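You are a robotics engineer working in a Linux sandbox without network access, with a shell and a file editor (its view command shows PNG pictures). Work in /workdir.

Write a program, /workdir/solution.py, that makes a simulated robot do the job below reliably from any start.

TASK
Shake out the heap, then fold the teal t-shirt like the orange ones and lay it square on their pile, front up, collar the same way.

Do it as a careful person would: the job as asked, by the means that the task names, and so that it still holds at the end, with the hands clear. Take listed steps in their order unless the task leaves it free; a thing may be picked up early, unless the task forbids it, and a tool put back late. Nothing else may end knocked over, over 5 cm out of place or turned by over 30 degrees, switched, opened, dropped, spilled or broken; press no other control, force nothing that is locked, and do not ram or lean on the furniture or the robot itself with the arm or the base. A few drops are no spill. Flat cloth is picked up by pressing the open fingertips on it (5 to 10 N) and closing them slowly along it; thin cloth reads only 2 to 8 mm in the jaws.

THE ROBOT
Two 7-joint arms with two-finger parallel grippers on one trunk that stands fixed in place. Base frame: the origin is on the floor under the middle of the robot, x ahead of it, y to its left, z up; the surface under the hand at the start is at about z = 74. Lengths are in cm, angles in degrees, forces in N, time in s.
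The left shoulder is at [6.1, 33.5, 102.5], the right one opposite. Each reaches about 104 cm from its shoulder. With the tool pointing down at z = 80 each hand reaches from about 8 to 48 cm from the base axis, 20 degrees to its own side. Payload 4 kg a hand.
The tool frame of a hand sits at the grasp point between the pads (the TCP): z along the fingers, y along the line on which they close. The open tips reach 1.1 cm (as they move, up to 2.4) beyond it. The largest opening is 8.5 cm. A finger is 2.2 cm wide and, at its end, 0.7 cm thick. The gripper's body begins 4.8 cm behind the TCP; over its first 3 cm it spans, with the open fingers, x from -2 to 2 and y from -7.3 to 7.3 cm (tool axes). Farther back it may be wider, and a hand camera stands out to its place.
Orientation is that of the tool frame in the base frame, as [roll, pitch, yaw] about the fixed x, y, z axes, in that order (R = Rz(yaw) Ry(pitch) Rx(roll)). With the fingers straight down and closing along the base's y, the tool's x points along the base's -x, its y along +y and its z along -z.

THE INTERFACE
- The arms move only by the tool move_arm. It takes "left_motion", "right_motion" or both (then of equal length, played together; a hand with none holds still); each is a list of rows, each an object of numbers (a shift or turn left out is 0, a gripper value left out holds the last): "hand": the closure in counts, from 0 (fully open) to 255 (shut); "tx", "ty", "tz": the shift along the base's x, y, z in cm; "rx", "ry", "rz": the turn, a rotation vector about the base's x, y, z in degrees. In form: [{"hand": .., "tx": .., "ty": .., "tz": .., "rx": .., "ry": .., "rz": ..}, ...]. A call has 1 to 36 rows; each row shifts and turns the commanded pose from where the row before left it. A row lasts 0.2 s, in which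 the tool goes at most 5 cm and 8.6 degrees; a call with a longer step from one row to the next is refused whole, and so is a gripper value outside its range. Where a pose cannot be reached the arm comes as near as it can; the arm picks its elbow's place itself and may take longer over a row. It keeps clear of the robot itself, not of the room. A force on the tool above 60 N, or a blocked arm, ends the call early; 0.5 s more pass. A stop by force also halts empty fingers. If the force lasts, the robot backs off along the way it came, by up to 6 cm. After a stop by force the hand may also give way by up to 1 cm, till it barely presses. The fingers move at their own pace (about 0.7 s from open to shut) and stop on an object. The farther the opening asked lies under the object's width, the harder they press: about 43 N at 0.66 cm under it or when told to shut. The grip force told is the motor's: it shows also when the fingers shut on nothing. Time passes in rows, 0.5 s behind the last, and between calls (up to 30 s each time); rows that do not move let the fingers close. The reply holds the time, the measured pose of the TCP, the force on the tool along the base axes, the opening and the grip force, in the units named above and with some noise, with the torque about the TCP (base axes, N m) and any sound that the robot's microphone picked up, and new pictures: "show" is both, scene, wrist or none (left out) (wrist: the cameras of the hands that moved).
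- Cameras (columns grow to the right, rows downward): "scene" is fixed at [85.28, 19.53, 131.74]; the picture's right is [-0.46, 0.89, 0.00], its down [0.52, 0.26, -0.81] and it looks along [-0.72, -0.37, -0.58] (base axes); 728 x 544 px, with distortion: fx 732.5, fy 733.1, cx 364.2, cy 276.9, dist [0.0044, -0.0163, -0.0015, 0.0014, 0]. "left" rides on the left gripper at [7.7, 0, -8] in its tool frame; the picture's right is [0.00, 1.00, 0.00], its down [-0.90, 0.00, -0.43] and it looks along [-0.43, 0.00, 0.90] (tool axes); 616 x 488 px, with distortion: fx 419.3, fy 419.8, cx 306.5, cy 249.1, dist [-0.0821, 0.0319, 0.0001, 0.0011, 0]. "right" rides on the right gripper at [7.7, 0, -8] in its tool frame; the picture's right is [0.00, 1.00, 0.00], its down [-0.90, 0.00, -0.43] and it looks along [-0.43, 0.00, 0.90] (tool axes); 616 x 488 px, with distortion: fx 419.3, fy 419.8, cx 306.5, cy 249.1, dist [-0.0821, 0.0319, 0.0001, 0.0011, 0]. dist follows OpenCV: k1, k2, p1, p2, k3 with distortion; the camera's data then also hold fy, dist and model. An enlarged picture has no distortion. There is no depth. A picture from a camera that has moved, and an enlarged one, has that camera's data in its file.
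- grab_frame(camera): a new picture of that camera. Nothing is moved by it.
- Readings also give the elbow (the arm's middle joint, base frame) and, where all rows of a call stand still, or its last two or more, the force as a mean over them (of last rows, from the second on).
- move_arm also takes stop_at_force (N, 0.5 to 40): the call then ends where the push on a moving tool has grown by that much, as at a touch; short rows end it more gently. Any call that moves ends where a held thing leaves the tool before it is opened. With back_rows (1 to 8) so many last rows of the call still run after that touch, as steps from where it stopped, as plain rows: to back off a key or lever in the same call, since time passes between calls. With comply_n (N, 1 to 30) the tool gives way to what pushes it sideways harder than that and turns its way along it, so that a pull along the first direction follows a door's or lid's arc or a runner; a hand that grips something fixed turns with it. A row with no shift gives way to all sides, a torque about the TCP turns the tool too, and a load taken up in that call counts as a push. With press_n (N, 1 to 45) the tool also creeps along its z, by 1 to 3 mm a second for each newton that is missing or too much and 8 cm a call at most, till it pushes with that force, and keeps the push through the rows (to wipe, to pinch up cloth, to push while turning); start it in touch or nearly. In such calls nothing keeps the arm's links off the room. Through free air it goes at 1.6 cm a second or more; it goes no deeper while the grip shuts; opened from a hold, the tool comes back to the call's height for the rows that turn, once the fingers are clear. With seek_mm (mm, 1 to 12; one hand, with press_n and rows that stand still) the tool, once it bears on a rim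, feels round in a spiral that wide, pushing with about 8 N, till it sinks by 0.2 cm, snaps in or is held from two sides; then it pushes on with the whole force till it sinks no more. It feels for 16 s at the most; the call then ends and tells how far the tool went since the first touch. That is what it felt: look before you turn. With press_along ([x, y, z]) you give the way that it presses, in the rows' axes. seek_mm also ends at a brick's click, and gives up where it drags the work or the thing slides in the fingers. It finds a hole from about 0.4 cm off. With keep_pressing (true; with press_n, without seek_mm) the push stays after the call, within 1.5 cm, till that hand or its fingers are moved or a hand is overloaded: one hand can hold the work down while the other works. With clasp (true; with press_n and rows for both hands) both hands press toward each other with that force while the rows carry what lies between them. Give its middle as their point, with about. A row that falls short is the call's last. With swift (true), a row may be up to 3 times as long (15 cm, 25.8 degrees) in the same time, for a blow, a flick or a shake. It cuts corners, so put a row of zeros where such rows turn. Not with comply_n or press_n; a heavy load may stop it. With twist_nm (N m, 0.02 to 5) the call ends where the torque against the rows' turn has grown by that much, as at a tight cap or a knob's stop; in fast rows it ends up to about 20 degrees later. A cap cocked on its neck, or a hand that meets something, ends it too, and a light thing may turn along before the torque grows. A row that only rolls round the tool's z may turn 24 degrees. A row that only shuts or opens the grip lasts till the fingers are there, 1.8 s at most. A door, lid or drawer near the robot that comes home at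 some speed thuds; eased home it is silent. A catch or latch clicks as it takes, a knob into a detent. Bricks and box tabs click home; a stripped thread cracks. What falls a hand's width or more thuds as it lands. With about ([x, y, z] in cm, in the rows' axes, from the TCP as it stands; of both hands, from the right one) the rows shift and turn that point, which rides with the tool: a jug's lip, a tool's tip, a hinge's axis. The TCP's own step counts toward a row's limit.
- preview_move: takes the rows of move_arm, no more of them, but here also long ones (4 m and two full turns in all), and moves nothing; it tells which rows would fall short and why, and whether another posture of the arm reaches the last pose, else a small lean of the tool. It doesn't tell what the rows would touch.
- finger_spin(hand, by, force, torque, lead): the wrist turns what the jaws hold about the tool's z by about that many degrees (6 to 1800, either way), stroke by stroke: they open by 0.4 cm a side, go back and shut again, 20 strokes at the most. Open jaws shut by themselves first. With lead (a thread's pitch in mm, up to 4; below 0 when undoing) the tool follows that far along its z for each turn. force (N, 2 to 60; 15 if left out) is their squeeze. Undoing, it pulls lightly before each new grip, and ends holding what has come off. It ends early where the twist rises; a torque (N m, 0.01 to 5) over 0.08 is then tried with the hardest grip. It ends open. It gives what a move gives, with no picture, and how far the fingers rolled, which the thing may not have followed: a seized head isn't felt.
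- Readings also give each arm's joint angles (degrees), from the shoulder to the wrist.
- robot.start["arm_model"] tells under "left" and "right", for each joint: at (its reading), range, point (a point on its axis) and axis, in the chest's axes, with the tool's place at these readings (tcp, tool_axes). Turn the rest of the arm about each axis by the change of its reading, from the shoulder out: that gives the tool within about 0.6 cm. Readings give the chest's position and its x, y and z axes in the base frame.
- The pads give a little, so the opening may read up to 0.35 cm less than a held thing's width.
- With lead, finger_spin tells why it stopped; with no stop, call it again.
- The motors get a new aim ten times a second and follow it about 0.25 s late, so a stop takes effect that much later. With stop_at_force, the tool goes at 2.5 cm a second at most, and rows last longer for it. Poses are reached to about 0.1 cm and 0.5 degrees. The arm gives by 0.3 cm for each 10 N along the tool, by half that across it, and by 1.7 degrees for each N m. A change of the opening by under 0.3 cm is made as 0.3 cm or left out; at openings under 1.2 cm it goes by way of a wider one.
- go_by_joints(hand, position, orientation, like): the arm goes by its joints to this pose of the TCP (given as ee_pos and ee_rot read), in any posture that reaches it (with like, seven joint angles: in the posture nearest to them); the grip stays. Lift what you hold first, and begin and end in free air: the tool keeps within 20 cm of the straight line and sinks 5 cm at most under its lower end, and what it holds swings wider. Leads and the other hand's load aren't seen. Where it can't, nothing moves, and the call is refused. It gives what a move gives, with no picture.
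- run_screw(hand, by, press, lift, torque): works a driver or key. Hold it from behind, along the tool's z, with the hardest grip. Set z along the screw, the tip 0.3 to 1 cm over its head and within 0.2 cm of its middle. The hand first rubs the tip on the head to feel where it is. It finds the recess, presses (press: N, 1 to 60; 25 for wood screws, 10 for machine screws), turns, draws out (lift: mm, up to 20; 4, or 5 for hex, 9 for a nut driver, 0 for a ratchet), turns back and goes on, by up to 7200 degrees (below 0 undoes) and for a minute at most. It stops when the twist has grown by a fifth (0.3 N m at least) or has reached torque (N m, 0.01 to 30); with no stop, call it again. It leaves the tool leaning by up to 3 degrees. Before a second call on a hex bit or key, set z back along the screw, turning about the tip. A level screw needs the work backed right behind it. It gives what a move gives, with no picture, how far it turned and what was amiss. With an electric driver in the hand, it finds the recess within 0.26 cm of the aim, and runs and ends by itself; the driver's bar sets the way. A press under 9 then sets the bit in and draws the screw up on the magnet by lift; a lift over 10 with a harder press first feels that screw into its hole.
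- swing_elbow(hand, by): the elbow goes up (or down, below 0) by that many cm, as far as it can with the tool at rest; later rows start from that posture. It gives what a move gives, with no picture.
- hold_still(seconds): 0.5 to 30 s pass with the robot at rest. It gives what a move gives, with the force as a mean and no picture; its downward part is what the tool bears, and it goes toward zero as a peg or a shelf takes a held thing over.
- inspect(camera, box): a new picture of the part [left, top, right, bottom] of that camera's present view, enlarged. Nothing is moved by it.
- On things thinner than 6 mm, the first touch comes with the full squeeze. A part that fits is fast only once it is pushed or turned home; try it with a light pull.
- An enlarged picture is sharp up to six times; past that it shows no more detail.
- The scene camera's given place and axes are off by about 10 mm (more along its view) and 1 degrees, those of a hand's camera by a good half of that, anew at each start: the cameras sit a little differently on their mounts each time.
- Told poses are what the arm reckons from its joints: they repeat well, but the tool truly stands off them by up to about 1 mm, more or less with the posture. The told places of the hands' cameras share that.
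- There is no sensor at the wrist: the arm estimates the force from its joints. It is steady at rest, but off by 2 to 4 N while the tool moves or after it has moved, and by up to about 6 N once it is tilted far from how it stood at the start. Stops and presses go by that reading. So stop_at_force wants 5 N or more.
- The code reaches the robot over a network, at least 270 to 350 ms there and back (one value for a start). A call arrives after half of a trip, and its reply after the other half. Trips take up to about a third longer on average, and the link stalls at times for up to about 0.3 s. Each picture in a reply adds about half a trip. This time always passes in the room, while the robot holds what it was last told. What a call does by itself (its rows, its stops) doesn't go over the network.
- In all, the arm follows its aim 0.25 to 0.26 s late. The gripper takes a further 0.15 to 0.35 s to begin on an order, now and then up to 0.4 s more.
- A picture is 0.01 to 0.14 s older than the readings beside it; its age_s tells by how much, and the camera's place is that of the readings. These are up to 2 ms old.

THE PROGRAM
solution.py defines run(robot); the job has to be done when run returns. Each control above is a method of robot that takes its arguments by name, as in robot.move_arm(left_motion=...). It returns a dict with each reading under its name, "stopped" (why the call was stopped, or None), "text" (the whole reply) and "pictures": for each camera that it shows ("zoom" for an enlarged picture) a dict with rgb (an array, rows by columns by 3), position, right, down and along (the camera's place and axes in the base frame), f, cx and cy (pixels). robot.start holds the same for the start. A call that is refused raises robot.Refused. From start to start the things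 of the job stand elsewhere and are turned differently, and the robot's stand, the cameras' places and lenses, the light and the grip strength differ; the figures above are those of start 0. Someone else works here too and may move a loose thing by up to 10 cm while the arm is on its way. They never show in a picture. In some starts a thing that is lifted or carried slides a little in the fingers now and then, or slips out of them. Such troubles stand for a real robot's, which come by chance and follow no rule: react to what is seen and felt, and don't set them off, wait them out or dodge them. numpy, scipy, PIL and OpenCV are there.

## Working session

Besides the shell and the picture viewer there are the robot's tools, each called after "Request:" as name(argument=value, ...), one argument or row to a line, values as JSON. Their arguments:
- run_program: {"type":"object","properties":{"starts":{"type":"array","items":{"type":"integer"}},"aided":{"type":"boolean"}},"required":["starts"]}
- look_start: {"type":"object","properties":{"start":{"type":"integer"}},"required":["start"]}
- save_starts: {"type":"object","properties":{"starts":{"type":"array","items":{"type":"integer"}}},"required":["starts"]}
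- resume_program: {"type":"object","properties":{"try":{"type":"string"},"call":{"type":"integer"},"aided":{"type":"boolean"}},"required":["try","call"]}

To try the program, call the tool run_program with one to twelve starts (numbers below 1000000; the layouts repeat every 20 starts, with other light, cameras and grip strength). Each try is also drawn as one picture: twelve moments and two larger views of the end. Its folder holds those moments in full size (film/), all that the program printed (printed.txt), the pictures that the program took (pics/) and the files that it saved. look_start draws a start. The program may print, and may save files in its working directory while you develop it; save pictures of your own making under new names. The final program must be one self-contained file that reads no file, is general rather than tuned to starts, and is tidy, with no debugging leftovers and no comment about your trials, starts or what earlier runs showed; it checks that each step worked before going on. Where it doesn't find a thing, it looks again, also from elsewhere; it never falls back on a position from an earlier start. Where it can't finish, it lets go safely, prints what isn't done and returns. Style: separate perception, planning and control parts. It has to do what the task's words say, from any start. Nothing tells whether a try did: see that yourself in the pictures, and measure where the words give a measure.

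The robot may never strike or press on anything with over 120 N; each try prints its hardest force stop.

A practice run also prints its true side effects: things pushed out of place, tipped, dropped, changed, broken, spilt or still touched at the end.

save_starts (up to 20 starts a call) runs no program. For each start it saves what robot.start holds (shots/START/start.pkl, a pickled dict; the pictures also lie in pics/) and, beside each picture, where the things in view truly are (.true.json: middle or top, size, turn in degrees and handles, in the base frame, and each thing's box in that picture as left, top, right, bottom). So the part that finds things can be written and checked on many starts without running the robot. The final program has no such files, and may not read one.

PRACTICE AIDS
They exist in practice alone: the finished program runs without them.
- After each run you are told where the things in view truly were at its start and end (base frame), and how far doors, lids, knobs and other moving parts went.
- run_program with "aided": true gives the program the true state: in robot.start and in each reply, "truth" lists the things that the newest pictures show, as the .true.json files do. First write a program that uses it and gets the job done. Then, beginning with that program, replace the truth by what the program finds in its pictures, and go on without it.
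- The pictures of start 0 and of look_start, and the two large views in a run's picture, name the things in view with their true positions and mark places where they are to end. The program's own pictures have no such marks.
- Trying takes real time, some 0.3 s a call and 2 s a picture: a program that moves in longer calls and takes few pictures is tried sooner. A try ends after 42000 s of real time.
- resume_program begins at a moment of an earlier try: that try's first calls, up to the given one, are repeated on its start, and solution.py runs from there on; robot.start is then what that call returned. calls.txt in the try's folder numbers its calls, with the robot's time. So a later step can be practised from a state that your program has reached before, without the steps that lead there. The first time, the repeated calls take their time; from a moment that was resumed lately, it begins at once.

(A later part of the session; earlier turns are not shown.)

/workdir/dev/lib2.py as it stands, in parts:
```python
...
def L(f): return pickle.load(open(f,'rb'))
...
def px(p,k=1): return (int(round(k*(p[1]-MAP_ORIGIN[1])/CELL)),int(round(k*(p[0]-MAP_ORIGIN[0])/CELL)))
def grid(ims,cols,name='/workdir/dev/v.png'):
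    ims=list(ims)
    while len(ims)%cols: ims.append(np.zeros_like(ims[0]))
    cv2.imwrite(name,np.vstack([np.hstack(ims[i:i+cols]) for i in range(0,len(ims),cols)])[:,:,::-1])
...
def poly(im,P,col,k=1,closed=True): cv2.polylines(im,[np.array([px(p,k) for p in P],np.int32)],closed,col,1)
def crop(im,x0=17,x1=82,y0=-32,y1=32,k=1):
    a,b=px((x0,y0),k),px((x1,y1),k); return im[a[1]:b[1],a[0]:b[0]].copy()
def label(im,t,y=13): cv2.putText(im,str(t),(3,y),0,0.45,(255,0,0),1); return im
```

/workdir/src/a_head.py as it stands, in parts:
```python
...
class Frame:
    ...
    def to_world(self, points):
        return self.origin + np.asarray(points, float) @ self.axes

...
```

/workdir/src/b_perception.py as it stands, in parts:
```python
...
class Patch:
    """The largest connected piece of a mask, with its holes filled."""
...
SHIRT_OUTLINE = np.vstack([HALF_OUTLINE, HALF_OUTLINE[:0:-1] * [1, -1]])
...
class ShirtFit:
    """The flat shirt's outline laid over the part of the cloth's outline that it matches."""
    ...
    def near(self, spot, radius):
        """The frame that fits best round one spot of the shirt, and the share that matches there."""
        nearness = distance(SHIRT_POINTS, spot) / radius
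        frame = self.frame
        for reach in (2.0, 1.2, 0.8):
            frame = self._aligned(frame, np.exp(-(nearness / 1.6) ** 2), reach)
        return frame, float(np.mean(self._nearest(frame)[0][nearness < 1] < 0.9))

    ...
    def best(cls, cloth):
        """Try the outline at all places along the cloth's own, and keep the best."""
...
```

```bash
cd /workdir && cat src/e_control.py src/f_task.py
```

```text
# ----------------------------------------------------------------------------
# Control
# ----------------------------------------------------------------------------

BRISK, STEADY, SLOW = 4.8, 3.2, 1.3     # cm a row
ROWS_A_CALL = 36
PINCH_FORCE = 7.0
EMPTY_JAWS = 0.08
OUTWARD_POSTURE = [12, 10, -12, 65, 10, 80, -20]


class Interrupted(Exception):
    """A move was stopped, fell short or lost the cloth."""


def closure(opening):
    return round(255 * (1 - opening / FULLY_OPEN))


class Hands:
    """Moves both arms through poses and tells when that went wrong."""

    def __init__(self, robot):
        self.robot, self.state = robot, robot.start
        self.yaws = {side: 0.0 for side in SIDES}
        self.postures = None

    def poses(self):
        return {side: pose_of(self.state[side + "_ee_pos"], self.state[side + "_ee_rot"], self.yaws[side])
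                for side in SIDES}

    def face_outward(self):
        """Go to the postures in which the wrists can roll far both ways."""
        for side in SIDES:
            pose = LOOK_POSES[side] + [0, 8 * OUTWARD[side], -4, 0, 0, 0]
            angles = rotation_of(pose).as_euler("xyz", degrees=True)
            self.state = self.robot.go_by_joints(hand=side, position=pose[:3].tolist(), orientation=angles.tolist(),
                                                 like=OUTWARD_POSTURE)

    def keep_posture(self):
        """At the looking poses: bring back an elbow that has wandered since the first look."""
        self.postures = self.postures or self.state
        for side in SIDES:
            if distance(self.state[side + "_elbow"], self.postures[side + "_elbow"]) > 2.5:
                self.state = self.robot.go_by_joints(
                    hand=side, position=self.postures[side + "_ee_pos"], orientation=self.postures[side + "_ee_rot"],
                    like=self.postures[side + "_joint angles"])

    def _course(self, legs, turn_a_row):
        """The poses of both hands after each row, for (step, cm a row) legs; the present ones first."""
        course = [self.poses()]
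        for step, pace in legs:
            start, end = course[-1], {**course[-1], **step}
            changes = np.array([end[side] - start[side] for side in SIDES])
            count = max(1, np.linalg.norm(changes[:, :3], axis=1).max() / pace,
                        np.linalg.norm(changes[:, 3:], axis=1).max() / turn_a_row)
            for share in np.linspace(0, 1, int(np.ceil(count)) + 1)[1:]:
                course.append({side: start[side] + share * change for side, change in zip(SIDES, changes)})
        return course

    @staticmethod
    def _rows(course, side):
        rows = []
        for start, end in zip(course, course[1:]):
            turn = (rotation_of(end[side]) * rotation_of(start[side]).inv()).as_rotvec(degrees=True)
            rows.append(dict(zip(("tx", "ty", "tz", "rx", "ry", "rz"), map(float, [*(end[side] - start[side])[:3], *turn]))))
        return rows

    def _play(self, rows, **options):
        self.state = self.robot.move_arm(**{side + "_motion": motion for side, motion in rows.items()}, **options)
        if self.state["stopped"]:
            raise Interrupted(self.state["stopped"])

    def _grip(self, sides, opening):
        self._play({side: [{"hand": closure(opening)}] for side in sides})

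    def move(self, legs, opening=None, **options):
        """Go through (step, cm a row) legs, setting the jaws on the way, and check the arrival."""
        course = self._course(legs, 8.0)
        sides = [side for side in SIDES if any(side in step for step, _ in legs)]
        while len(course) > 1:
            part, course = course[:ROWS_A_CALL + 1], course[ROWS_A_CALL:]
            rows = {side: self._rows(part, side) for side in sides}
            if opening is not None:
                rows = {side: [dict(row, hand=closure(opening)) for row in motion] for side, motion in rows.items()}
            self.yaws = {side: (part[0][side][3] + part[-1][side][3]) / 2 for side in SIDES}
            self._play(rows, **(options if len(course) < 2 else {}))
            self.yaws = {side: part[-1][side][3] for side in SIDES}
            if max(distance(self.poses()[side][:3], part[-1][side][:3]) for side in sides) > 2.5:
                raise Interrupted("a hand fell short")

    def pictures_from(self, poses):
        """Open the hands, go to poses and take the hand cameras' pictures at rest."""
        self.move([(step, BRISK) for step in [*passage(self.poses(), poses), poses]], FULLY_OPEN, show="wrist")
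        return {side: self.state["pictures"][side] for side in poses}

    def can_do(self, plan):
        """Whether the robot's own preview lets both arms through a plan and back."""
        course = self._course([(step, 100.0) for step in plan.route], 100.0)
        for part in (course, course[:-2]):
            try:
                reply = self.robot.preview_move(**{side + "_motion": self._rows(part, side) for side in SIDES})
                return "fall short" not in reply["text"]
            except self.robot.Refused:
                continue
        return False

    def _check_hold(self, sides):
        for side in sides:
            if self.state[side + "_gripper_width"] < EMPTY_JAWS:
                raise Interrupted(f"the {side} hand holds nothing")

    def _pinch(self, plan):
        handling = plan.handling
        legs = [(step, BRISK) for step in plan.approach] + [(plan.above(handling.thickness + 0.3), SLOW)]
        self.move(legs, handling.opening)
        if handling.thickness > 1.0:
            self._touch_down(plan.poses, handling.thickness)
        self._play({side: [{}, {}, {"hand": 255}] for side in plan.poses}, press_n=PINCH_FORCE)
        self._check_hold(plan.poses)

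    def _touch_down(self, sides, depth):
        rows = [{"tz": -0.5}] * round(depth / 0.5 - 0.6)
        self.state = self.robot.move_arm(**{side + "_motion": rows for side in sides}, stop_at_force=PINCH_FORCE)

    def _carry(self, steps):
        low = [min(pose[2] for pose in step.values()) < TABLE_Z + 8 for step in steps]
        self.move([(step, STEADY if slow else BRISK) for step, slow in zip(steps, low)])
        self._check_hold(steps[0])

    def _shake(self, sides):
        self._play({side: [{"tz": -12}, {"tz": 12}] * 2 + [{}] for side in sides}, swift=True)

    def perform(self, plan):
        """Pinch, carry and let go as planned."""
        shake_at = plan.handling.shake_at
        self._pinch(plan)
        if shake_at:
            self._carry(plan.steps(1, shake_at + 1))
            self._shake(plan.poses)
        self._carry(plan.steps((shake_at or 0) + 1, -2))
        self._grip(plan.poses, RELEASE_OPENING)
        self.move(list(zip(plan.steps(-2), (SLOW, BRISK))))

    def let_go(self):
        """After a mishap: open the jaws and rise clear of everything on the table."""
        for _ in range(3):
            try:
                self._grip(SIDES, RELEASE_OPENING + 1.5)
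                risen = {side: pose + [0, 0, max(0.0, TABLE_Z + 20 - pose[2]), 0, 0, 0] for side, pose in self.poses().items()}
                return self.move([(risen, STEADY)])
            except Interrupted:
                continue


# ----------------------------------------------------------------------------
# The job
# ----------------------------------------------------------------------------

MOST_HANDLINGS = 40
CALIBRATION_VIEWS = [(48, 20, 106, -55, 6, -8), (52, 18, 108, 50, 0, 0), (48, 20, 116, -20, 38, -14)]


class GiveUp(Exception):
    """The job can't be finished."""


class Job:
    """Looks, chooses the next handling, has it done and looks again."""

    def __init__(self, robot):
        self.hands = Hands(robot)
        self.shots = [(side, robot.start["pictures"][side]) for side in SIDES]
        self.mounts = self.room = self.view = self.cloth = None
        self.handlings = 0

    def overhead(self, poses):
        pictures = self.hands.pictures_from(poses)
        return Overhead(remounted(picture, self.mounts[side]) for side, picture in pictures.items())

    def look(self, height=0.4):
        self.view = self.overhead(LOOK_POSES)
        self.hands.keep_posture()
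        self.room.update(self.view)
        self.cloth = find_cloth(self.view, height)
        if self.cloth is None:
            raise GiveUp("the teal shirt is nowhere to be seen")

    def look_at_pile(self):
        place = self.room.things["orange"].frame.origin
        return self.overhead({"left": np.array([max(place[0] - 3.5, 41), place[1], 117, 0, 25, 0])})

    def prepare(self):
        """Calibrate the cameras and survey the table."""
        self.hands.face_outward()
        for view in CALIBRATION_VIEWS:
            poses = {side: np.array(view, float) * [1, OUTWARD[side], 1, OUTWARD[side], 1, OUTWARD[side]] for side in SIDES}
            self.shots += self.hands.pictures_from(poses).items()
        pictures = self.hands.pictures_from(LOOK_POSES)
        self.mounts = calibrate_mounts(self.shots + list(pictures.items())) or dict.fromkeys(SIDES, np.zeros(6))
        view = Overhead(remounted(picture, self.mounts[side]) for side, picture in pictures.items())
        self.room = Room(find_table_edge(view))
        self.room.update(view)
        self.room.update(self.look_at_pile())
        self.look(1.0)

    def choose(self, handlings):
        for handling in handlings:
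            for plan in islice(plans_for(handling, self.room), 4):
                if self.hands.can_do(plan):
                    return plan
        return None

    def attempt(self, handlings, height=0.4):
        """Do the first handling that the arms can, and look; None if there is none, else whether it ran through."""
        plan = self.choose(handlings)
        if plan is None:
            return None
        self.handlings += 1
        if self.handlings > MOST_HANDLINGS:
            raise GiveUp("too many steps went wrong")
        try:
            self.hands.perform(plan)
            done = True
        except Interrupted as trouble:
            print(f"{plan.handling.name}: {trouble}")
            self.hands.let_go()
            done = False
        self.look(height)
        return done

    def shake_out(self):
        tips = find_hem_corners(self.cloth) + find_tips(self.cloth)
        thickness = 0.7 if self.cloth.area > 550 else 3.0
        done = self.attempt(hang_and_trail(self.room, tips, thickness), 0.8)
        if done is None:
            raise GiveUp("no part of the shirt can be reached")
        if done:
            self.attempt(stretch_and_lay(self.room, find_ends(self.cloth)))

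    def lay_open(self, fit):
        face_up = find_print(self.view, self.cloth, 0.4) is not None
        flanks = [(flank, *found) for flank in (1, -1) if (found := fit.flank(flank))]
        flanks.sort(key=lambda item: -item[2])
        return self.attempt(handling for flank, edges, _ in flanks for flip in (face_up, not face_up)
                            for handling in lay_by_flank(self.room, edges, flank, flip))

    def ready_to_fold(self, fit):
        return fit.flat and abs(fit.frame.angle) < 40 and find_print(self.view, self.cloth, 0.4) is None

    def first_flank_folds(self, fit):
        edges = {flank: fit.flank(flank) for flank in (1, -1)}
        if not all(edges.values()):
            return
        for pull, flank in product((0, 2, 4, 7), (-1, 1)):
            shift = (pull + OPENING / 2 + 0.5) * flank * leftward(direction(fit.frame.angle))
            later = Frame(fit.frame.origin + shift, fit.frame.angle)
            if plans_for(fold_flank(later, edges[-flank][0] + shift, -flank, FOLDED_SIZE[1] / 2, 0), self.room):
                self.folded_flank, self.expected = flank, later
                yield fold_flank(fit.frame, edges[flank][0], flank, FOLDED_SIZE[1] / 2, pull)

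    def refit(self, frame):
        shifts = [0, -1.5, 1.5, -3, 3]
        fits = [ShirtFit(self.cloth, Frame(frame.to_world([0, shift]), frame.angle)) for shift in shifts]
        return max(fits, key=lambda fit: fit.score)

    def flank_is_folded(self, fit, flank):
        edge = fold_edge(fit, flank)
        return np.abs(edge - FOLDED_SIZE[1] / 2).max() < 2.0

    def fold(self, fit):
        """Fold both flanks and then in half; the folded shirt's box, or None if a fold failed."""
        if not self.attempt(self.first_flank_folds(fit), 0.5):
            return None
        first = self.folded_flank
        fit = self.refit(self.expected)
        edges = fit.flank(-first)
        if not self.flank_is_folded(fit, first) or not edges:
            return None
        half_width = np.clip(FOLDED_SIZE[1] - np.median(fold_edge(fit, first)), 9.0, 10.0)
        if not self.attempt([fold_flank(fit.frame, edges[0], -first, half_width, 0)], 0.6):
            return None
        fit = self.refit(Frame(fit.frame.to_world([0, -first * OPENING / 2]), fit.frame.angle))
        if not (self.flank_is_folded(fit, 1) and self.flank_is_folded(fit, -1)):
            return None
        if not self.attempt(fold_in_half(fit), 1.2):
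            return None
        return folded_shirt(self.view, self.cloth, FOLDED_HEIGHT)

    def stack(self, packet):
        pile = find_pile(self.look_at_pile())
        if pile is None:
            raise GiveUp("the orange pile is nowhere to be seen")
        if not self.attempt(carry_to_pile(self.cloth, packet, pile), PILE_HEIGHT + 1.2):
            return False
        self.look_at_pile()
        return True

    def do(self):
        self.prepare()
        while True:
            fit, before = ShirtFit.best(self.cloth), self.handlings
            if self.ready_to_fold(fit):
                packet = self.fold(fit)
                if packet and self.stack(packet):
                    return
            if self.handlings == before and self.lay_open(fit) is None:
                self.shake_out()


def run(robot):
    job = Job(robot)
    try:
        job.do()
    except (GiveUp, Interrupted, robot.Refused) as reason:
        job.hands.let_go()
        print(f"Not done: {reason}")
```

```bash
cd /workdir && for f in dev/build.sh dev/xb.sh dev/tail.py dev/xbase.py dev/x1.py dev/variant.py dev/flow.py dev/mock.py dev/t_plan.py dev/layouts.py dev/lib2.py dev/looks.py dev/t_top.py dev/why.py dev/xtest.py dev/mont.py; do echo "#### $f"; cat $f; done
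```

```text
#### dev/build.sh
#!/bin/bash
# usage: build.sh [dev]
cd /workdir
if [ "$1" = dev ]; then cat src/[a-y]_*.py dev/tail.py dev/variant.py > solution.py; else cat src/[a-y]_*.py > solution.py; fi
python -m py_compile solution.py && wc -l solution.py
#### dev/xb.sh
#!/bin/bash
cd /workdir; cat src/[a-y]_*.py dev/tail.py dev/xbase.py $1 > solution.py; echo '
def run(robot):
    try: experiment(robot)
    finally: print(" " * 3000)' >> solution.py; python -m py_compile solution.py
#### dev/tail.py


# ---- development only -------------------------------------------------------
import os, pickle, time
START = int(os.getcwd().split("start")[-1]) if "start" in os.getcwd() else 0
T0 = time.time(); LIMIT = [235.0]; ACTIVE = [0.0]; SEQ = [0]
def _teal(state):
    for t in state.get("truth", []) or []:
        if "teal" in t["name"]: return {k: t[k] for k in ("own_corners", "neck", "lies_open", "top_z") if k in t}
_play = Hands._play
def play(self, rows, **options):
    n = len(next(iter(rows.values())))
    held = any(self.state[a + "_gripper_width"] < 2.5 for a in SIDES)
    if held and "show" not in options and n > 2: options["show"] = "scene"
    try: _play(self, rows, **options)
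    finally:
        s = self.state
        print(f"   t={s['time']} real={time.time()-T0:.0f} n={n} {options} {s['stopped']} |", *(f"{a[0]} {np.round(s[a+'_ee_pos'],1).tolist()} F{s[a+'_contact_force']} w{s[a+'_gripper_width']} g{s[a+'_grasp_force']} q7={s[a+'_joint angles'][6]} el{np.round(s[a+'_elbow']).astype(int).tolist()} |" for a in rows), flush=True)
        if "short" in s["text"]: print("   TEXT", [x for x in s["text"].split("\n") if "short" in x])
Hands._play = play
_perform = Hands.perform
def perform(self, plan):
    if ACTIVE[0] > LIMIT[0]: raise GiveUp("dev time limit")
    print("DO", plan.handling.name, {a: (p[0].round(1).tolist(), p[-3].round(1).tolist()) for a, p in plan.poses.items()}, flush=True)
    self.last_plan = (plan.handling.name, plan.poses); t = self.state["time"]
    try: _perform(self, plan)
    finally: ACTIVE[0] += self.state["time"] - t
Hands.perform = perform
_can = Hands.can_do
def can(self, plan):
    ok = _can(self, plan)
    if not ok: print("   preview refuses", plan.handling.name, {a: p[0].round().tolist() for a, p in plan.poses.items()})
    return ok
Hands.can_do = can
_overhead = Job.overhead
def overhead(self, poses):
    view = _overhead(self, poses); SEQ[0] += 1
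    pickle.dump(dict(pictures=view.pictures, truth=self.hands.state.get("truth"), plan=getattr(self.hands, "last_plan", None), edge=self.room.table_edge, mounts=self.mounts,
                     things={k: (b.frame.origin, b.frame.angle, b.size, b.height) for k, b in self.room.things.items()}), open(f"look{SEQ[0]:02d}.pkl", "wb"))
    print("LOOK", SEQ[0], "active", round(ACTIVE[0]), _teal(self.hands.state), flush=True)
    return view
Job.overhead = overhead
_choose = Job.choose
def choose(self, handlings):
    plan = _choose(self, handlings)
    if plan is None: print("   no plan", getattr(handlings, "__name__", ""))
    return plan
Job.choose = choose
_run = run
def run(robot):
    try: _run(robot)
    finally: print(" " * 3000)
#### dev/xbase.py

# ---- resume harness ----
import glob, json
def xjob(robot, run, look):
    d = pickle.load(open(f"/workdir/runs/{run}_start{START}/look{look:02d}.pkl", "rb")); job = Job.__new__(Job)
    job.hands = Hands(robot); job.handlings = 0; job.mounts = d.get("mounts")
    if job.mounts is None:
        job.mounts = {}
        for side, pic in zip(SIDES, d["pictures"]):
            for f in glob.glob(f"/workdir/runs/{run}_start{START}/pics/*_{side}.png"):
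                if np.array_equal(cv2.imread(f)[:, :, ::-1], pic["rgb"]):
                    raw = json.load(open(f[:-3] + "json")); A = camera_axes(raw)
                    job.mounts[side] = np.r_[A.T @ (pic["position"] - raw["position"]), Rotation.from_matrix(A.T @ camera_axes(pic)).as_rotvec(degrees=True)]
    job.room = Room(d["edge"]); job.room.things = {k: Box(Frame(o, a), s, h) for k, (o, a, s, h) in d["things"].items()}
    job.view = Overhead(d["pictures"]); job.cloth = find_cloth(job.view)
    pickle.dump(d, open("look00.pkl", "wb"))
    return job
def snap(job): job.hands.robot.grab_frame(camera="scene")
def top_depth(s): return float(np.interp(abs(s), HALF_OUTLINE[2:6, 1], HALF_OUTLINE[2:6, 0]))
def pair_lay(job, name, edges, outwards, targets, way, depth, opening=3.4, outside=0.4, slack=0.8, lead=3.5, sweep=1.5, shake=False, end=1.0, drop=(0, 0)):
    pinches = [waypoint(e - (opening / 2 - outside) * direction(o), 0, o) for e, o in zip(edges, outwards)]
    turn = wrap(heading(targets[1] - targets[0]) - heading(edges[1] - edges[0]))
    ends = np.array([t - (opening - outside) * direction(o + turn) for t, o in zip(targets, outwards)])
    ends += slack / 2 * unit(ends.mean(0) - ends)
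    tracks = []
    for p, e, dr in zip(pinches, ends, drop):
        hang = e - (depth - dr + 1) * way; top = depth + 7 - dr; tr = [p]
        for share, hgt in ((0, 7), (0.3, 0.6 * top), (0.65, 0.9 * top), (1, top)):
            tr.append(waypoint(p[:2] + share * (hang - p[:2]), hgt, p[3] + share * turn))
        for ahead, hgt in ((depth - dr, depth - dr), (depth - dr - 8, depth - dr - 8 + lead), (8, 8 + lead), (2, 2.5 + end), (0, end)):
            tr.append(waypoint(e - ahead * way, hgt, p[3] + turn))
        tracks.append(tr + letting_go(tr[-1], direction(p[3] + turn), sweep))
    return Handling(name, np.array(tracks), opening, 0.4, 20.0, 4 if shake else None)
def shoulder_lay(job, s0, **k):
    fit = ShirtFit.best(job.cloth); place = shirt_place(job.room); edges = []
    for f in (1, -1):
        spot = np.array([top_depth(s0), f * s0]); fr = fit.near(spot, 10)[0]
        edges.append(edge_point(job.cloth, fr.to_world(spot), fr.angle + 180, 3))
    return pair_lay(job, f"shoulder{s0}", edges, [fit.frame.angle + 180] * 2, place.to_world([[top_depth(s0), f * s0] for f in (1, -1)]), -direction(place.angle), 44 - top_depth(s0) - 3, **k)
def hem_lay(job, s0=14.6, **k):
    fit = ShirtFit.best(job.cloth); place = shirt_place(job.room); edges = []
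    for f in (1, -1):
        spot = np.array([44, f * s0]); fr = fit.near(spot, 10)[0]
        edges.append(edge_point(job.cloth, fr.to_world(spot), fr.angle, 3))
    return pair_lay(job, f"hem{s0}", edges, [fit.frame.angle] * 2, place.to_world([[44, f * s0] for f in (1, -1)]), direction(place.angle), 41, **k)
def do(job, h):
    if job.attempt([h]) is None: exec(open("/workdir/dev/why.py").read(), globals()); why(h, job.room)
def flank_edges(job, fit, flank):
    return np.array([edge_point(job.cloth, fit.frame.to_world([d, flank * s]), fit.frame.angle + 90 * flank, span) for d, s, span in ((13.5, 21, 7), (40.5, 16, 3))])
def report(job, fit): print("   frame", fit.frame.origin.round(1), round(fit.frame.angle, 1), "edges", fold_edge(fit, 1).round(1), fold_edge(fit, -1).round(1))
#### dev/x1.py
FOLD_LEAN = 15.0
def experiment(robot):
    job = xjob(robot, "008", 2)
    fit = ShirtFit.best(job.cloth); report(job, fit)
    do(job, fold_flank(fit.frame, flank_edges(job, fit, 1), 1, 9.45, 0))
    fit = job.refit(fit.frame); report(job, fit)
    do(job, fold_flank(fit.frame, flank_edges(job, fit, -1), -1, 9.45, 0))
    fit = job.refit(fit.frame); report(job, fit)
    job.attempt(fold_in_half(fit), 1.2)
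    packet = folded_shirt(job.view, job.cloth, FOLDED_HEIGHT); print(packet)
    job.stack(packet)
#### dev/variant.py
SWEEP = (1.5, 3.0, 0.3)[START % 3]
FOLD_LEAN = (35.0, 0.0)[START % 2]
_ready = Job.ready_to_fold
def ready(self, fit):
    print("   fit", round(fit.score), "share", np.mean(fit.gaps < 1.6).round(2), "extra", round(self.cloth.area - fit.covered), "frame", fit.frame.origin.round(1), round(fit.frame.angle))
    lenient = ACTIVE[0] > 95 and np.mean(fit.gaps < 1.6) > 0.7 and abs(fit.frame.angle) < 40 and find_print(self.view, self.cloth, 0.4) is None
    return _ready(self, fit) or lenient
Job.ready_to_fold = ready
def folded(self, fit, flank):
    edge = fold_edge(fit, flank); print("   edge", flank, edge.round(1))
    return np.median(np.abs(edge - 9.45)) < 3
Job.flank_is_folded = folded
#### dev/flow.py
"""Runs solution.py against the kinematic mock with a scripted cloth."""
import sys, os, glob, json
s=int(sys.argv[1]); os.makedirs(f'/tmp/flow_start{s}',exist_ok=True); os.chdir(f'/tmp/flow_start{s}')
exec(open('/workdir/dev/mock.py').read()); exec(compile(open('/workdir/solution.py').read(),'/workdir/solution.py','exec')); exec(open('/workdir/dev/layouts.py').read())
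room,l=room_of(s); TEAL=(50,130,120); SUN=(235,200,60)
def disc(c,r=2.3): return c+r*np.array([direction(a) for a in range(0,360,30)])
S=dict(polys=[l['heap']+np.array([[10,0],[4,8],[-3,11],[-10,1],[-4,-9],[3,-11]])],sun=None,z=74.5,face=s%2,flanks=[])
def render(pic,m):
    P=[(l['board'].to_world(rectangle(29,22.5)),74.9,(200,160,110)),(l['pile'].to_world(rectangle(22.9,18.9)),78.5,(200,110,50)),(disc(l['pile'].to_world([-5,0])),78.6,SUN)]
    P+=[(p,S['z'],TEAL) for p in S['polys']]+([(disc(S['sun']),S['z'],SUN)] if S['sun'] is not None else [])
    return render_polys(pic,P)
calibrate_mounts=lambda shots:None; find_table_edge=lambda v:room.table_edge; find_tub=lambda v:room.things['tub']
def through(a,b,A,B):
    fr=Frame(np.zeros(2),heading(B-A)-heading(np.array(b)-a)); return Frame((A+B)/2-fr.to_world((np.array(a)+b)/2),fr.angle)
_p=Hands.perform
def perf(self,plan):
    _p(self,plan); h=plan.handling; e=h.tracks[:,-3,:2]; S['sun']=None
    if h.name=='shake out': S['polys']=[Frame(e[0],heading(h.tracks[0,3,:2]-e[0])).to_world([[-2,0],[25,7],[49,0],[25,-7]])]
    elif h.name=='stretch':
        e=e[np.argsort(e[:,1])]; f=1 if s%4<2 else -1; A,B=(e[0],e[1]) if f==-1 else (e[1],e[0])
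        fr=through([10.5,-24.7*f],[44,16.*f],A,B); Q=SHIRT_OUTLINE*[1,f]; S['polys']=[fr.to_world(np.array([*Q[:9],*Q[12:]]))]; S['fr']=fr
    elif h.name=='lay open':
        way=unit(h.tracks[0,-3,:2]-h.tracks[0,-5,:2]); t=np.sign(leftward(e[1]-e[0])@way); was=np.sign(S['fr'].to_local(h.tracks[0,0,:2])[1])
        S['face']^=int(t!=was); fr=S['fr']=through([14,19.4*t],[42,12.6*t],e[0],e[1]); S['polys']=[fr.to_world(SHIRT_OUTLINE)]; S['flanks']=[]
        if S['face']: S['sun']=fr.to_world([15,0])
    elif h.name=='fold a flank':
        f=int(np.sign(S['fr'].to_local(h.tracks[0,0,:2])[1])); S['flanks'].append(f)
        fr=S['fr']=Frame(S['fr'].origin+h.tracks[0,1,:2]-h.tracks[0,0,:2]+S['fr'].axes[1]*f*2,S['fr'].angle); S['polys']=[fr.to_world(folded_outline(S['flanks']))]
    elif h.name=='fold in half': S['polys']=[S['fr'].to_world(rectangle(21.5,19)+[33,0])]; S['sun']=S['fr'].to_world([28,0])
    else: S['polys']=[l['pile'].to_world(rectangle(21.5,19))]; S['sun']=l['pile'].to_world([-5,0]); S['z']=80
Hands.perform=perf
def pv(self,left_motion=None,right_motion=None):
    assert len(left_motion)==len(right_motion)<=36
    for m in (left_motion,right_motion):
        d=sum(np.linalg.norm([r[k] for k in ('tx','ty','tz')]) for r in m); t=sum(np.linalg.norm([r[k] for k in ('rx','ry','rz')]) for r in m)
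        if d>400 or t>720: print('   preview too long',round(d),round(t)); raise self.Refused()
    return {'text':'every row is in reach'}
Mock.preview_move=pv
exec(open("/workdir/dev/why.py").read())
if len(sys.argv)>2:
    _pf=plans_for
    def plans_for(h,r):
        o=_pf(h,r)
        if not o: print("  WHY",h.name); why(h,r)
        return o
LIMIT[0]=200
run(Mock(s,render))
#### dev/mock.py
"""Kinematic stand-in for the robot: catches program errors and unreachable rows; pictures come from a fixed top view."""
import sys, os, pickle, numpy as np, cv2
from scipy.spatial.transform import Rotation as Rot
exec(open('/workdir/dev/kin.py').read())
class Mock:
    class Refused(Exception): pass
    def __init__(s, start, render=None):
        s.start = pickle.load(open(f'/workdir/shots/{start}/start.pkl', 'rb')); s.render = render
        s.A = {a: Arm(s.start, a) for a in ('left', 'right')}; s.q = {a: s.A[a].q0.copy() for a in s.A}
        s.cmd = {a: s.A[a].fk(s.q[a])[:2] for a in s.A}; s.hand = {a: 0 for a in s.A}; s.t = 0; s.truth = []
    def reply(s, show=()):
        r = {'stopped': None, 'text': '', 'time': round(s.t, 1), 'pictures': {}, 'truth': s.truth}
        for a in s.A:
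            p, R, pts, _ = s.A[a].fk(s.q[a])
            r.update({a+'_ee_pos': p.round(2).tolist(), a+'_ee_rot': Rot.from_matrix(R).as_euler('xyz', degrees=True).round(1).tolist(), a+'_contact_force': [0, 0, 0], a+'_gripper_width': round(max(0.5, 8.5*(1-s.hand[a]/255)), 2), a+'_grasp_force': 20, a+'_joint angles': s.q[a].round().tolist(), a+'_elbow': pts[3].tolist()})
            if a in show:
                pic = dict(s.start['pictures'][a]); pic.update(position=p+R@[7.7, 0, -8], right=R@[0, 1, 0], down=R@[-0.903, 0, -0.43], along=R@[-0.43, 0, 0.903])
                pic['rgb'] = s.render(pic, s); r['pictures'][a] = pic
        if 'scene' in show: r['pictures']['scene'] = s.start['pictures']['scene']
        return r
    def move_arm(s, left_motion=None, right_motion=None, show=None, swift=False, **kw):
        m = {a: r for a, r in (('left', left_motion), ('right', right_motion)) if r}
        assert len({len(r) for r in m.values()}) == 1 and all(len(r) <= 36 for r in m.values())
        import json; json.dumps([m, kw])
        for a, rows in m.items():
            worst = 0
            for row in rows:
                d = np.array([row.get(k, 0) for k in ('tx', 'ty', 'tz')], float); v = np.array([row.get(k, 0) for k in ('rx', 'ry', 'rz')], float); k = 3 if swift else 1
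                assert np.linalg.norm(d) <= 5*k and np.linalg.norm(v) <= 8.6*k, row
                s.hand[a] = row.get('hand', s.hand[a]); assert 0 <= s.hand[a] <= 255
                s.cmd[a] = (s.cmd[a][0]+d, Rot.from_rotvec(v, degrees=True).as_matrix()@s.cmd[a][1])
                s.q[a], e = s.A[a].ik(*s.cmd[a], s.q[a], margin=0); worst = max(worst, e)
            if worst > 0.3: print('!!! SHORT', a, round(worst, 1), s.cmd[a][0].round(), s.q[a].round())
        s.t += 0.2*len(rows)+0.9
        return s.reply({'both': ['scene', *m], 'wrist': list(m), 'scene': ['scene']}.get(show, []))
    def go_by_joints(s, hand, position, orientation, like=None):
        s.cmd[hand] = (np.array(position), Rot.from_euler('xyz', orientation, degrees=True).as_matrix())
        s.q[hand], e = s.A[hand].ik(*s.cmd[hand], like if like is not None else s.q[hand]); assert e < 0.3
        return s.reply()
    def hold_still(s, seconds): s.t += seconds; return s.reply()
    def grab_frame(s, camera): return s.reply([camera])
def render_polys(pic, polys):
    img = np.full((488, 616, 3), 160, np.uint8)
    for poly, z, col in polys:
        d = np.c_[poly, np.full(len(poly), z)] - pic['position']; c = np.c_[d@pic['right'], d@pic['down'], d@pic['along']]
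        if (c[:, 2] < 1).any(): continue
        uv = cv2.projectPoints(c, np.zeros(3), np.zeros(3), np.array([[pic['f'], 0, pic['cx']], [0, pic['fy'], pic['cy']], [0, 0, 1]]), pic['dist'])[0]
        cv2.fillPoly(img, [np.clip(uv.reshape(-1, 2), -5000, 5000).astype(np.int32)], col)
    return img
#### dev/t_plan.py
exec(open('/workdir/dev/lib2.py').read()); exec(open('/workdir/dev/layouts.py').read())
rng=np.random.default_rng(0); ims=[]
def n(hs,room):
    return sum(len(plans_for(h,room)) for h in hs)
for s in range(20):
    room,l=room_of(s); out={}; t0=time.time()
    heap=patch(l['heap']+np.array([[10,0],[4,8],[-3,11],[-10,1],[-4,-9],[3,-11]]))
    h=next(hang_and_trail(room,find_tips(heap),3)); out['hang']=n([h],room)
    tr=h.tracks[0]; a=tr[-3,:2]; w=unit(tr[3,:2]-a)
    trail=patch(Frame(a,heading(w)).to_world([[-2,0],[25,7],[49,0],[25,-7]]))
    h2=next(stretch_and_lay(room,find_ends(trail))); out['stretch']=n([h2],room)
    e=h2.tracks[:,-3,:2]; e=e[np.argsort(e[:,1])]; im=np.full(MAP_SHAPE+(3,),200,np.uint8)
    for f in (1,-1):
        S2,H1=np.array([10.5,-24.7*f]),np.array([44,16.*f]); A,B=(e[0],e[1]) if f==-1 else (e[1],e[0])
        fr=Frame(np.zeros(2),heading(B-A)-heading(H1-S2)); fr=Frame((A+B)/2-fr.to_world((S2+H1)/2),fr.angle)
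        Q=SHIRT_OUTLINE*[1,f]; pts=np.vstack([Q[:9]*[1,1],[S2],Q[-5:]]); pts=np.vstack([mirrored(p,1) for p in [*Q[:9],*Q[12:]]])
        D=patch(fr.to_world(pts)); fit=ShirtFit(D,fr); fit.score=100; o=fit.flank(f)
        poly(im,D.outline,(150,150,255))
        out[f'D{f}']=[n(lay_by_flank(room,o[0],f,flip),room) for flip in (0,1)] if o else None
    pl=shirt_place(room); res=[]
    for k in range(6):
        fr=Frame(pl.origin+(rng.uniform(-2,2,2) if k else 0),pl.angle+(rng.uniform(-4,4) if k else 0)); c=patch(fr.to_world(SHIRT_OUTLINE)); fit=ShirtFit(c,fr)
        if k==0: out['relay']=[n(lay_by_flank(room,fit.flank(f)[0],f,flip),room) for f in (1,-1) for flip in (0,1)]
        j=Job.__new__(Job); j.room=room; ok='-'
        for h in j.first_flank_folds(fit):
            if plans_for(h,room):
                e2=j.expected; f2=Frame(e2.to_world([0,-j.folded_flank*2]),e2.angle); ok=f'{j.folded_flank}:{distance(e2.origin,fr.origin)-2.6:.0f}'
                c=patch(f2.to_world(folded_outline((1,-1)))); ok+=f'h{n(fold_in_half(ShirtFit(c,f2)),room)}'
                pk=Box(Frame(f2.to_world([33,0]),f2.angle),np.array([21.5,19]),2.0); c=patch(pk.corners)
                ok+=f"c{n(carry_to_pile(c,pk,Box(l['pile'],FOLDED_SIZE,4.8)),room)}"; break
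        res.append(ok)
    print(s,out,pl.origin.round(),pl.angle,res,round(time.time()-t0,1))
    for b in room.things.values(): poly(im,b.corners,(0,0,0))
    poly(im,pl.to_world(SHIRT_OUTLINE),(255,0,0)); poly(im,trail.outline,(0,150,0)); poly(im,[(room.table_edge,-60),(room.table_edge,60)],(0,0,0))
    ims.append(label(cv2.resize(crop(im,15,90,-60,55),None,fx=0.5,fy=0.5,interpolation=cv2.INTER_AREA),s))
grid(ims,5)
#### dev/layouts.py
def layout(s):
    T={}
    for f in glob.glob(f'/workdir/shots/{s}/pics/000_*.true.json'):
        j=json.load(open(f)); j=j if isinstance(j,list) else j.get('things',j)
        for t in j: T[(t['name'],t['centre'][1]>0)]=t
    g=lambda n,side: (lambda t: None if t is None else Frame(np.array(t['centre'][:2]),wrap(t['yaw']+90)))(T.get((n,side)))
    heap=[t for (n,_),t in T.items() if 'teal' in n][0]['centre']
    return dict(tub=g('laundry tub',False),board=g('laundry board',True),pile=g('folded orange t-shirt',True),heap=np.array(heap[:2]))
EDGE={0:24,1:19,2:29,3:24,4:24,5:19,6:19,7:19,8:24,9:19,10:19,11:19}
def room_of(s):
    l=layout(s); e=EDGE.get(s, 19 if l['heap'][0]<46.5 else 24 if l['heap'][0]<51.5 else 29)
    r=Room(e-0.3); r.things={'tub':Box(l['tub'],TUB_SIZE,8.5),'warm':Box(l['board'],np.array([29,22.5]),0.9),'orange':Box(l['pile'],np.array([24,20.3]),4.8)}
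    return r,l
def patch(*polys): return Patch.largest(painted(*polys),10)
def folded_outline(flanks,w=9.45):
    P=SHIRT_OUTLINE.copy(); Q=resample(P,0.3)[0]
    for f in flanks: Q[:,1]=f*np.minimum(f*Q[:,1],w)
    return Q
#### dev/lib2.py
import glob, json, pickle, time, re, sys
for _f in sorted(glob.glob('/workdir/src/[a-y]_*.py')): exec(compile(open(_f).read(),_f,'exec'))
def L(f): return pickle.load(open(f,'rb'))
def natsort(fs): return sorted(fs,key=lambda f:[int(x) if x.isdigit() else x for x in re.split(r'(\d+)',f)])
def px(p,k=1): return (int(round(k*(p[1]-MAP_ORIGIN[1])/CELL)),int(round(k*(p[0]-MAP_ORIGIN[0])/CELL)))
def grid(ims,cols,name='/workdir/dev/v.png'):
    ims=list(ims)
    while len(ims)%cols: ims.append(np.zeros_like(ims[0]))
    cv2.imwrite(name,np.vstack([np.hstack(ims[i:i+cols]) for i in range(0,len(ims),cols)])[:,:,::-1])
def rgbview(view,h=0.4):
    seen=view.seen(h).astype(np.float32); ims=[cv2.remap(p['rgb'],*m,cv2.INTER_LINEAR) for p,m in zip(view.pictures,view._maps[h])]
    return (sum(i*s[...,None] for i,s in zip(ims,seen))/np.maximum(seen.sum(0),1)[...,None]).astype(np.uint8)
def poly(im,P,col,k=1,closed=True): cv2.polylines(im,[np.array([px(p,k) for p in P],np.int32)],closed,col,1)
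def crop(im,x0=17,x1=82,y0=-32,y1=32,k=1):
    a,b=px((x0,y0),k),px((x1,y1),k); return im[a[1]:b[1],a[0]:b[0]].copy()
def label(im,t,y=13): cv2.putText(im,str(t),(3,y),0,0.45,(255,0,0),1); return im
#### dev/looks.py
"""usage: looks.py RUN start[:first-last] ... : overhead of each look with the plan that followed it"""
exec(open('/workdir/dev/lib2.py').read())
run=sys.argv[1]; ims=[]; K=float(__import__('os').environ.get('K',0.8)); COLS=int(__import__('os').environ.get('C',5))
for a in sys.argv[2:]:
    s,_,r=a.partition(':'); fs=natsort(glob.glob(f'/workdir/runs/{run}_start{s}/look*.pkl')); D=[L(f) for f in fs]
    lo,hi=(int(x) for x in r.split('-')) if r else (2,99)
    for i,d in enumerate(D):
        if not lo<=i+1<=hi: continue
        im=rgbview(Overhead(d['pictures']))
        nx=D[i+1]['plan'] if i+1<len(D) else None
        if nx:
            for side,p in nx[1].items():
                u=direction(p[0,3]+90)*2.1; poly(im,[p[0,:2]-u,p[0,:2]+u],(255,0,255) if side=='left' else (255,255,0),closed=False)
        if d['plan']:
            for side,p in d['plan'][1].items(): cv2.circle(im,px(p[-3,:2]),3,(255,255,255),1)
        t=[t for t in d['truth'] or [] if 'teal' in t['name']]
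        im=cv2.resize(crop(im,17,85,-36,36),None,fx=K,fy=K,interpolation=cv2.INTER_AREA)
        ims.append(label(im,f"s{s} #{i+1} {d['plan'][0] if d['plan'] else ''} {t[0].get('lies_open') if t else ''}"))
grid(ims,COLS)
#### dev/t_top.py
exec(open('/workdir/dev/lib2.py').read())
import os
if not os.path.exists('/workdir/dev/samples.pkl'):
    M=L('/workdir/dev/mounts004.pkl'); S=[]
    for f in natsort(glob.glob('/workdir/runs/004_start*/laid*.pkl')):
        s=int(re.search(r'start(\d+)',f).group(1)); r=L(f)
        if len([a for a in SIDES if a in r['pictures']])==2: S.append((f[14:-4],[remounted(r['pictures'][a],M[s][a]) for a in SIDES],r['truth']))
    for run,s,ks in (('006',0,range(5,12)),('006',4,range(3,9)),('006',10,(3,4,6)),('008',4,(1,2,3)),('009',4,(1,))):
        for k in ks: d=L(f'/workdir/runs/{run}_start{s}/look{k:02d}.pkl'); S.append((f'{run}_{s}_{k}',d['pictures'],d['truth']))
    out=[]
    for n,p,t in S:
        v=Overhead(p); c=find_cloth(v); t=[x for x in t if 'teal' in x['name']]
        if c and t: out.append((n,(c.mask,c.outline,c.normals),rgbview(v),t[0]))
    pickle.dump(out,open('/workdir/dev/samples.pkl','wb'))
#### dev/why.py
def why(handling, room):
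    for sides in permutations(SIDES, len(handling.tracks)):
        if len(sides)==2:
            apart = unit((handling.tracks[0] - handling.tracks[1])[:, :2]) * OUTWARD[sides[0]]
            if apart[:,1].min() < -0.45: print('   ',sides,'cross',apart[:,1].min().round(2)); continue
        for side,track in zip(sides,handling.tracks):
            res=[]
            for camera, tipping in product((-90, 90), (0, 20)):
                tipped = track + [[0, 0, 0, 0, *(tipping * direction(across + camera))] for across in track[:, 3]]
                poses=[reaching(side,p,i==0) for i,p in enumerate(tipped)]
                if any(p is None for p in poses): res.append(f'unreach{[i for i,p in enumerate(poses) if p is None]}'); continue
                poses=np.array(poses); ln=abs(poses[0,4:]@direction(track[0,3]))
                bearings = np.array([heading(pose[:3] - SHOULDERS[side]) for pose in poses])
                w = OUTWARD[side] * (track[:, 3] + camera - bearings); w -= 360 * round((w.min() + w.max()) / 720); r=np.clip(w,*WRIST_ROLL)
                poses[:, 3] = bearings + OUTWARD[side] * r
                res.append(f"ln{ln:.0f} roll{w.min():.0f}..{w.max():.0f} el{outer_elbow(side,poses,r).min()-room.wall:.0f} {'ok' if keeps_clear(poses,handling,room) else 'HIT'}")
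            print('   ',side,track[0,:2].round().tolist(),res)
#### dev/xtest.py
import sys, os
s=int(sys.argv[1]); os.makedirs(f'/tmp/flow_start{s}',exist_ok=True); os.chdir(f'/tmp/flow_start{s}')
exec(open('/workdir/dev/mock.py').read()); exec(compile(open('/workdir/solution.py').read(),'/workdir/solution.py','exec'))
Mock.preview_move=lambda self,**k:{'text':''}
m=Mock(s,lambda pic,m:render_polys(pic,[(rectangle(30,30)+[50,0],74.5,(50,130,120))])); m.grab_frame=lambda camera:None
H=Hands(m); H.face_outward(); H.pictures_from(LOOK_POSES); m.start=dict(m.start,**{k:v for k,v in H.state.items() if k!='pictures'}); run(m)
#### dev/mont.py
import sys, cv2, numpy as np
# usage: mont.py cols width file...
cols=int(sys.argv[1]); w=int(sys.argv[2]); ims=[]
for f in sys.argv[3:]:
    a=cv2.imread(f)
    if a is None: a=np.zeros((488,616,3),np.uint8)
    if not ims: h=int(w*a.shape[0]/a.shape[1])
    a=cv2.resize(a,(w,h),interpolation=cv2.INTER_AREA); cv2.putText(a,f.replace('runs/','').replace('pics/','').replace('.png','')[-34:],(3,14),0,0.45,(0,0,255),1); ims.append(a)
while len(ims)%cols: ims.append(np.zeros_like(ims[0]))
cv2.imwrite('/workdir/dev/v.png',np.vstack([np.hstack(ims[i:i+cols]) for i in range(0,len(ims),cols)]))
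```

View /workdir/start0/pics/000_scene.png

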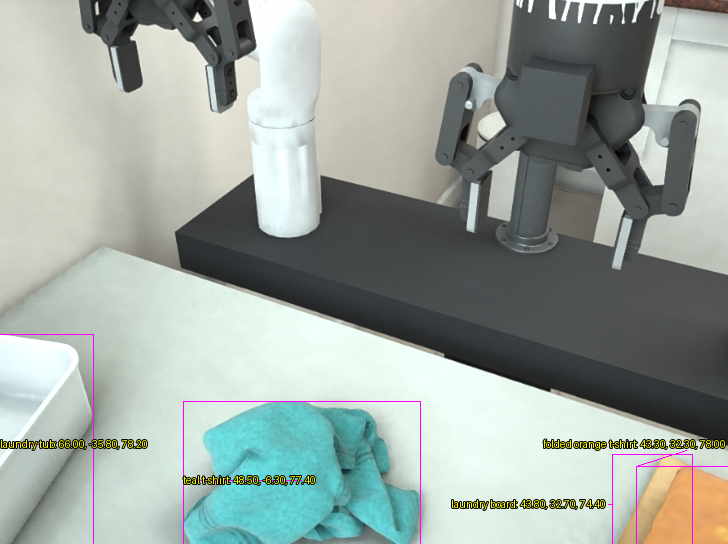

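```bash
cd /workdir && ls runs | tail -12 && K=1.0 C=4 python dev/looks.py 006 4:1-8 && cp dev/v.png /tmp/a.png && K=1.0 C=4 python dev/looks.py 008 4:1-4 && cp dev/v.png /tmp/b.png && K=1.0 C=4 python dev/looks.py 009 4:1-4 && python -c "
import cv2,numpy as np
cv2.imwrite('dev/v.png',np.vstack([cv2.imread(f) for f in ('/tmp/a.png','/tmp/b.png','dev/v.png')]))"
```

```text
006_start11
006_start2
006_start3
006_start4
006_start5
006_start6
006_start7
006_start8
006_start9
007_start4
008_start4
009_start4
```

View /workdir/dev/v.png

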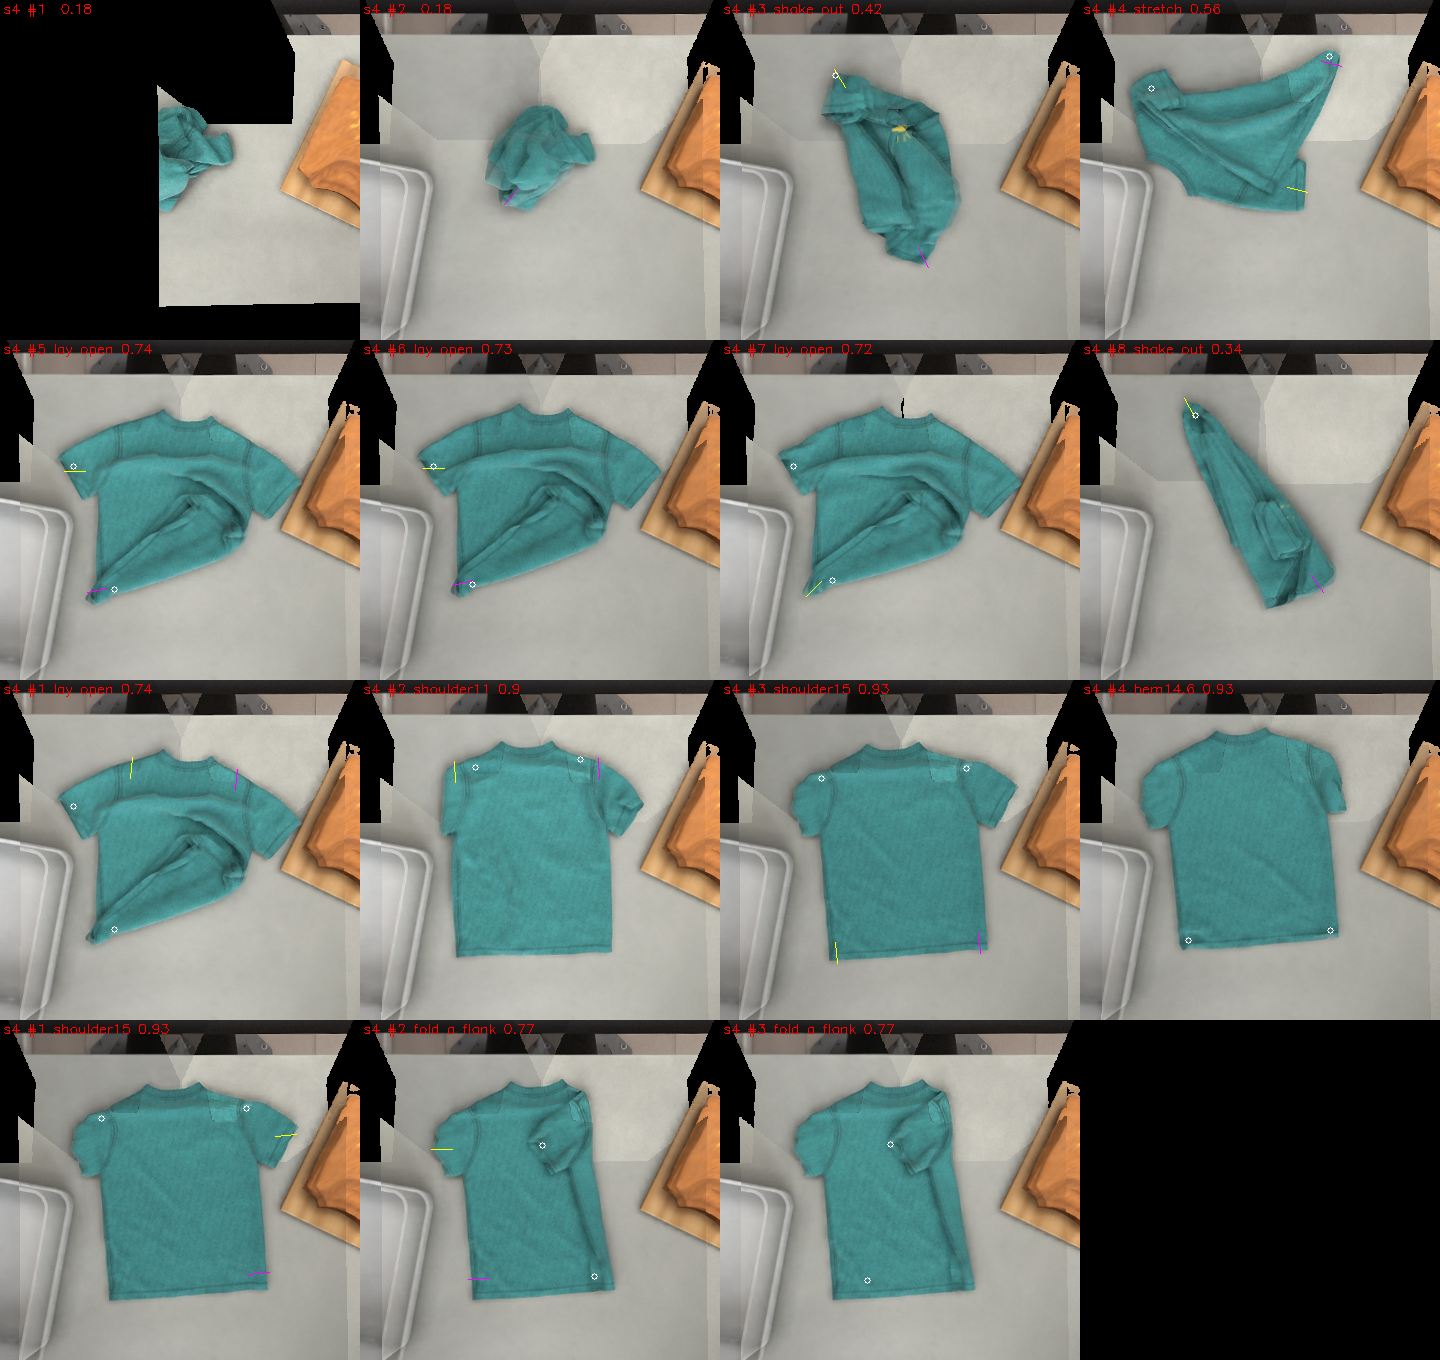

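```bash
cd /workdir && cat > dev/t_top2.py <<'EOF'
exec(open('/workdir/dev/lib2.py').read())
S=L('/workdir/dev/samples.pkl'); ims=[]
a,b=int(sys.argv[1]),int(sys.argv[2])
for n,(m,o,nr),im,t in S[a:b]:
    c=Patch(m,o,nr); fit=ShirtFit.best(c); fr,share=fit.near([2,0],15)
    im=im.copy(); poly(im,fr.to_world(SHIRT_OUTLINE),(255,0,0))
    if t.get('neck') is not None: cv2.circle(im,px(t['neck'][:2]),4,(255,255,0),2)
    for k,p in enumerate(t.get('own_corners',[])): cv2.circle(im,px(p[:2]),3,(255,0,255) if k<2 else (0,0,255),2)
    im=cv2.resize(crop(im,17,85,-40,36),None,fx=0.66,fy=0.66,interpolation=cv2.INTER_AREA)
    ims.append(label(label(im,n),f"sc{fit.score:.0f} sh{share:.2f} a{fr.angle:.0f} A{c.area:.0f}",215))
grid(ims,6)
print(len(S))
EOF
python dev/t_top2.py 0 30
```

```text
55
```

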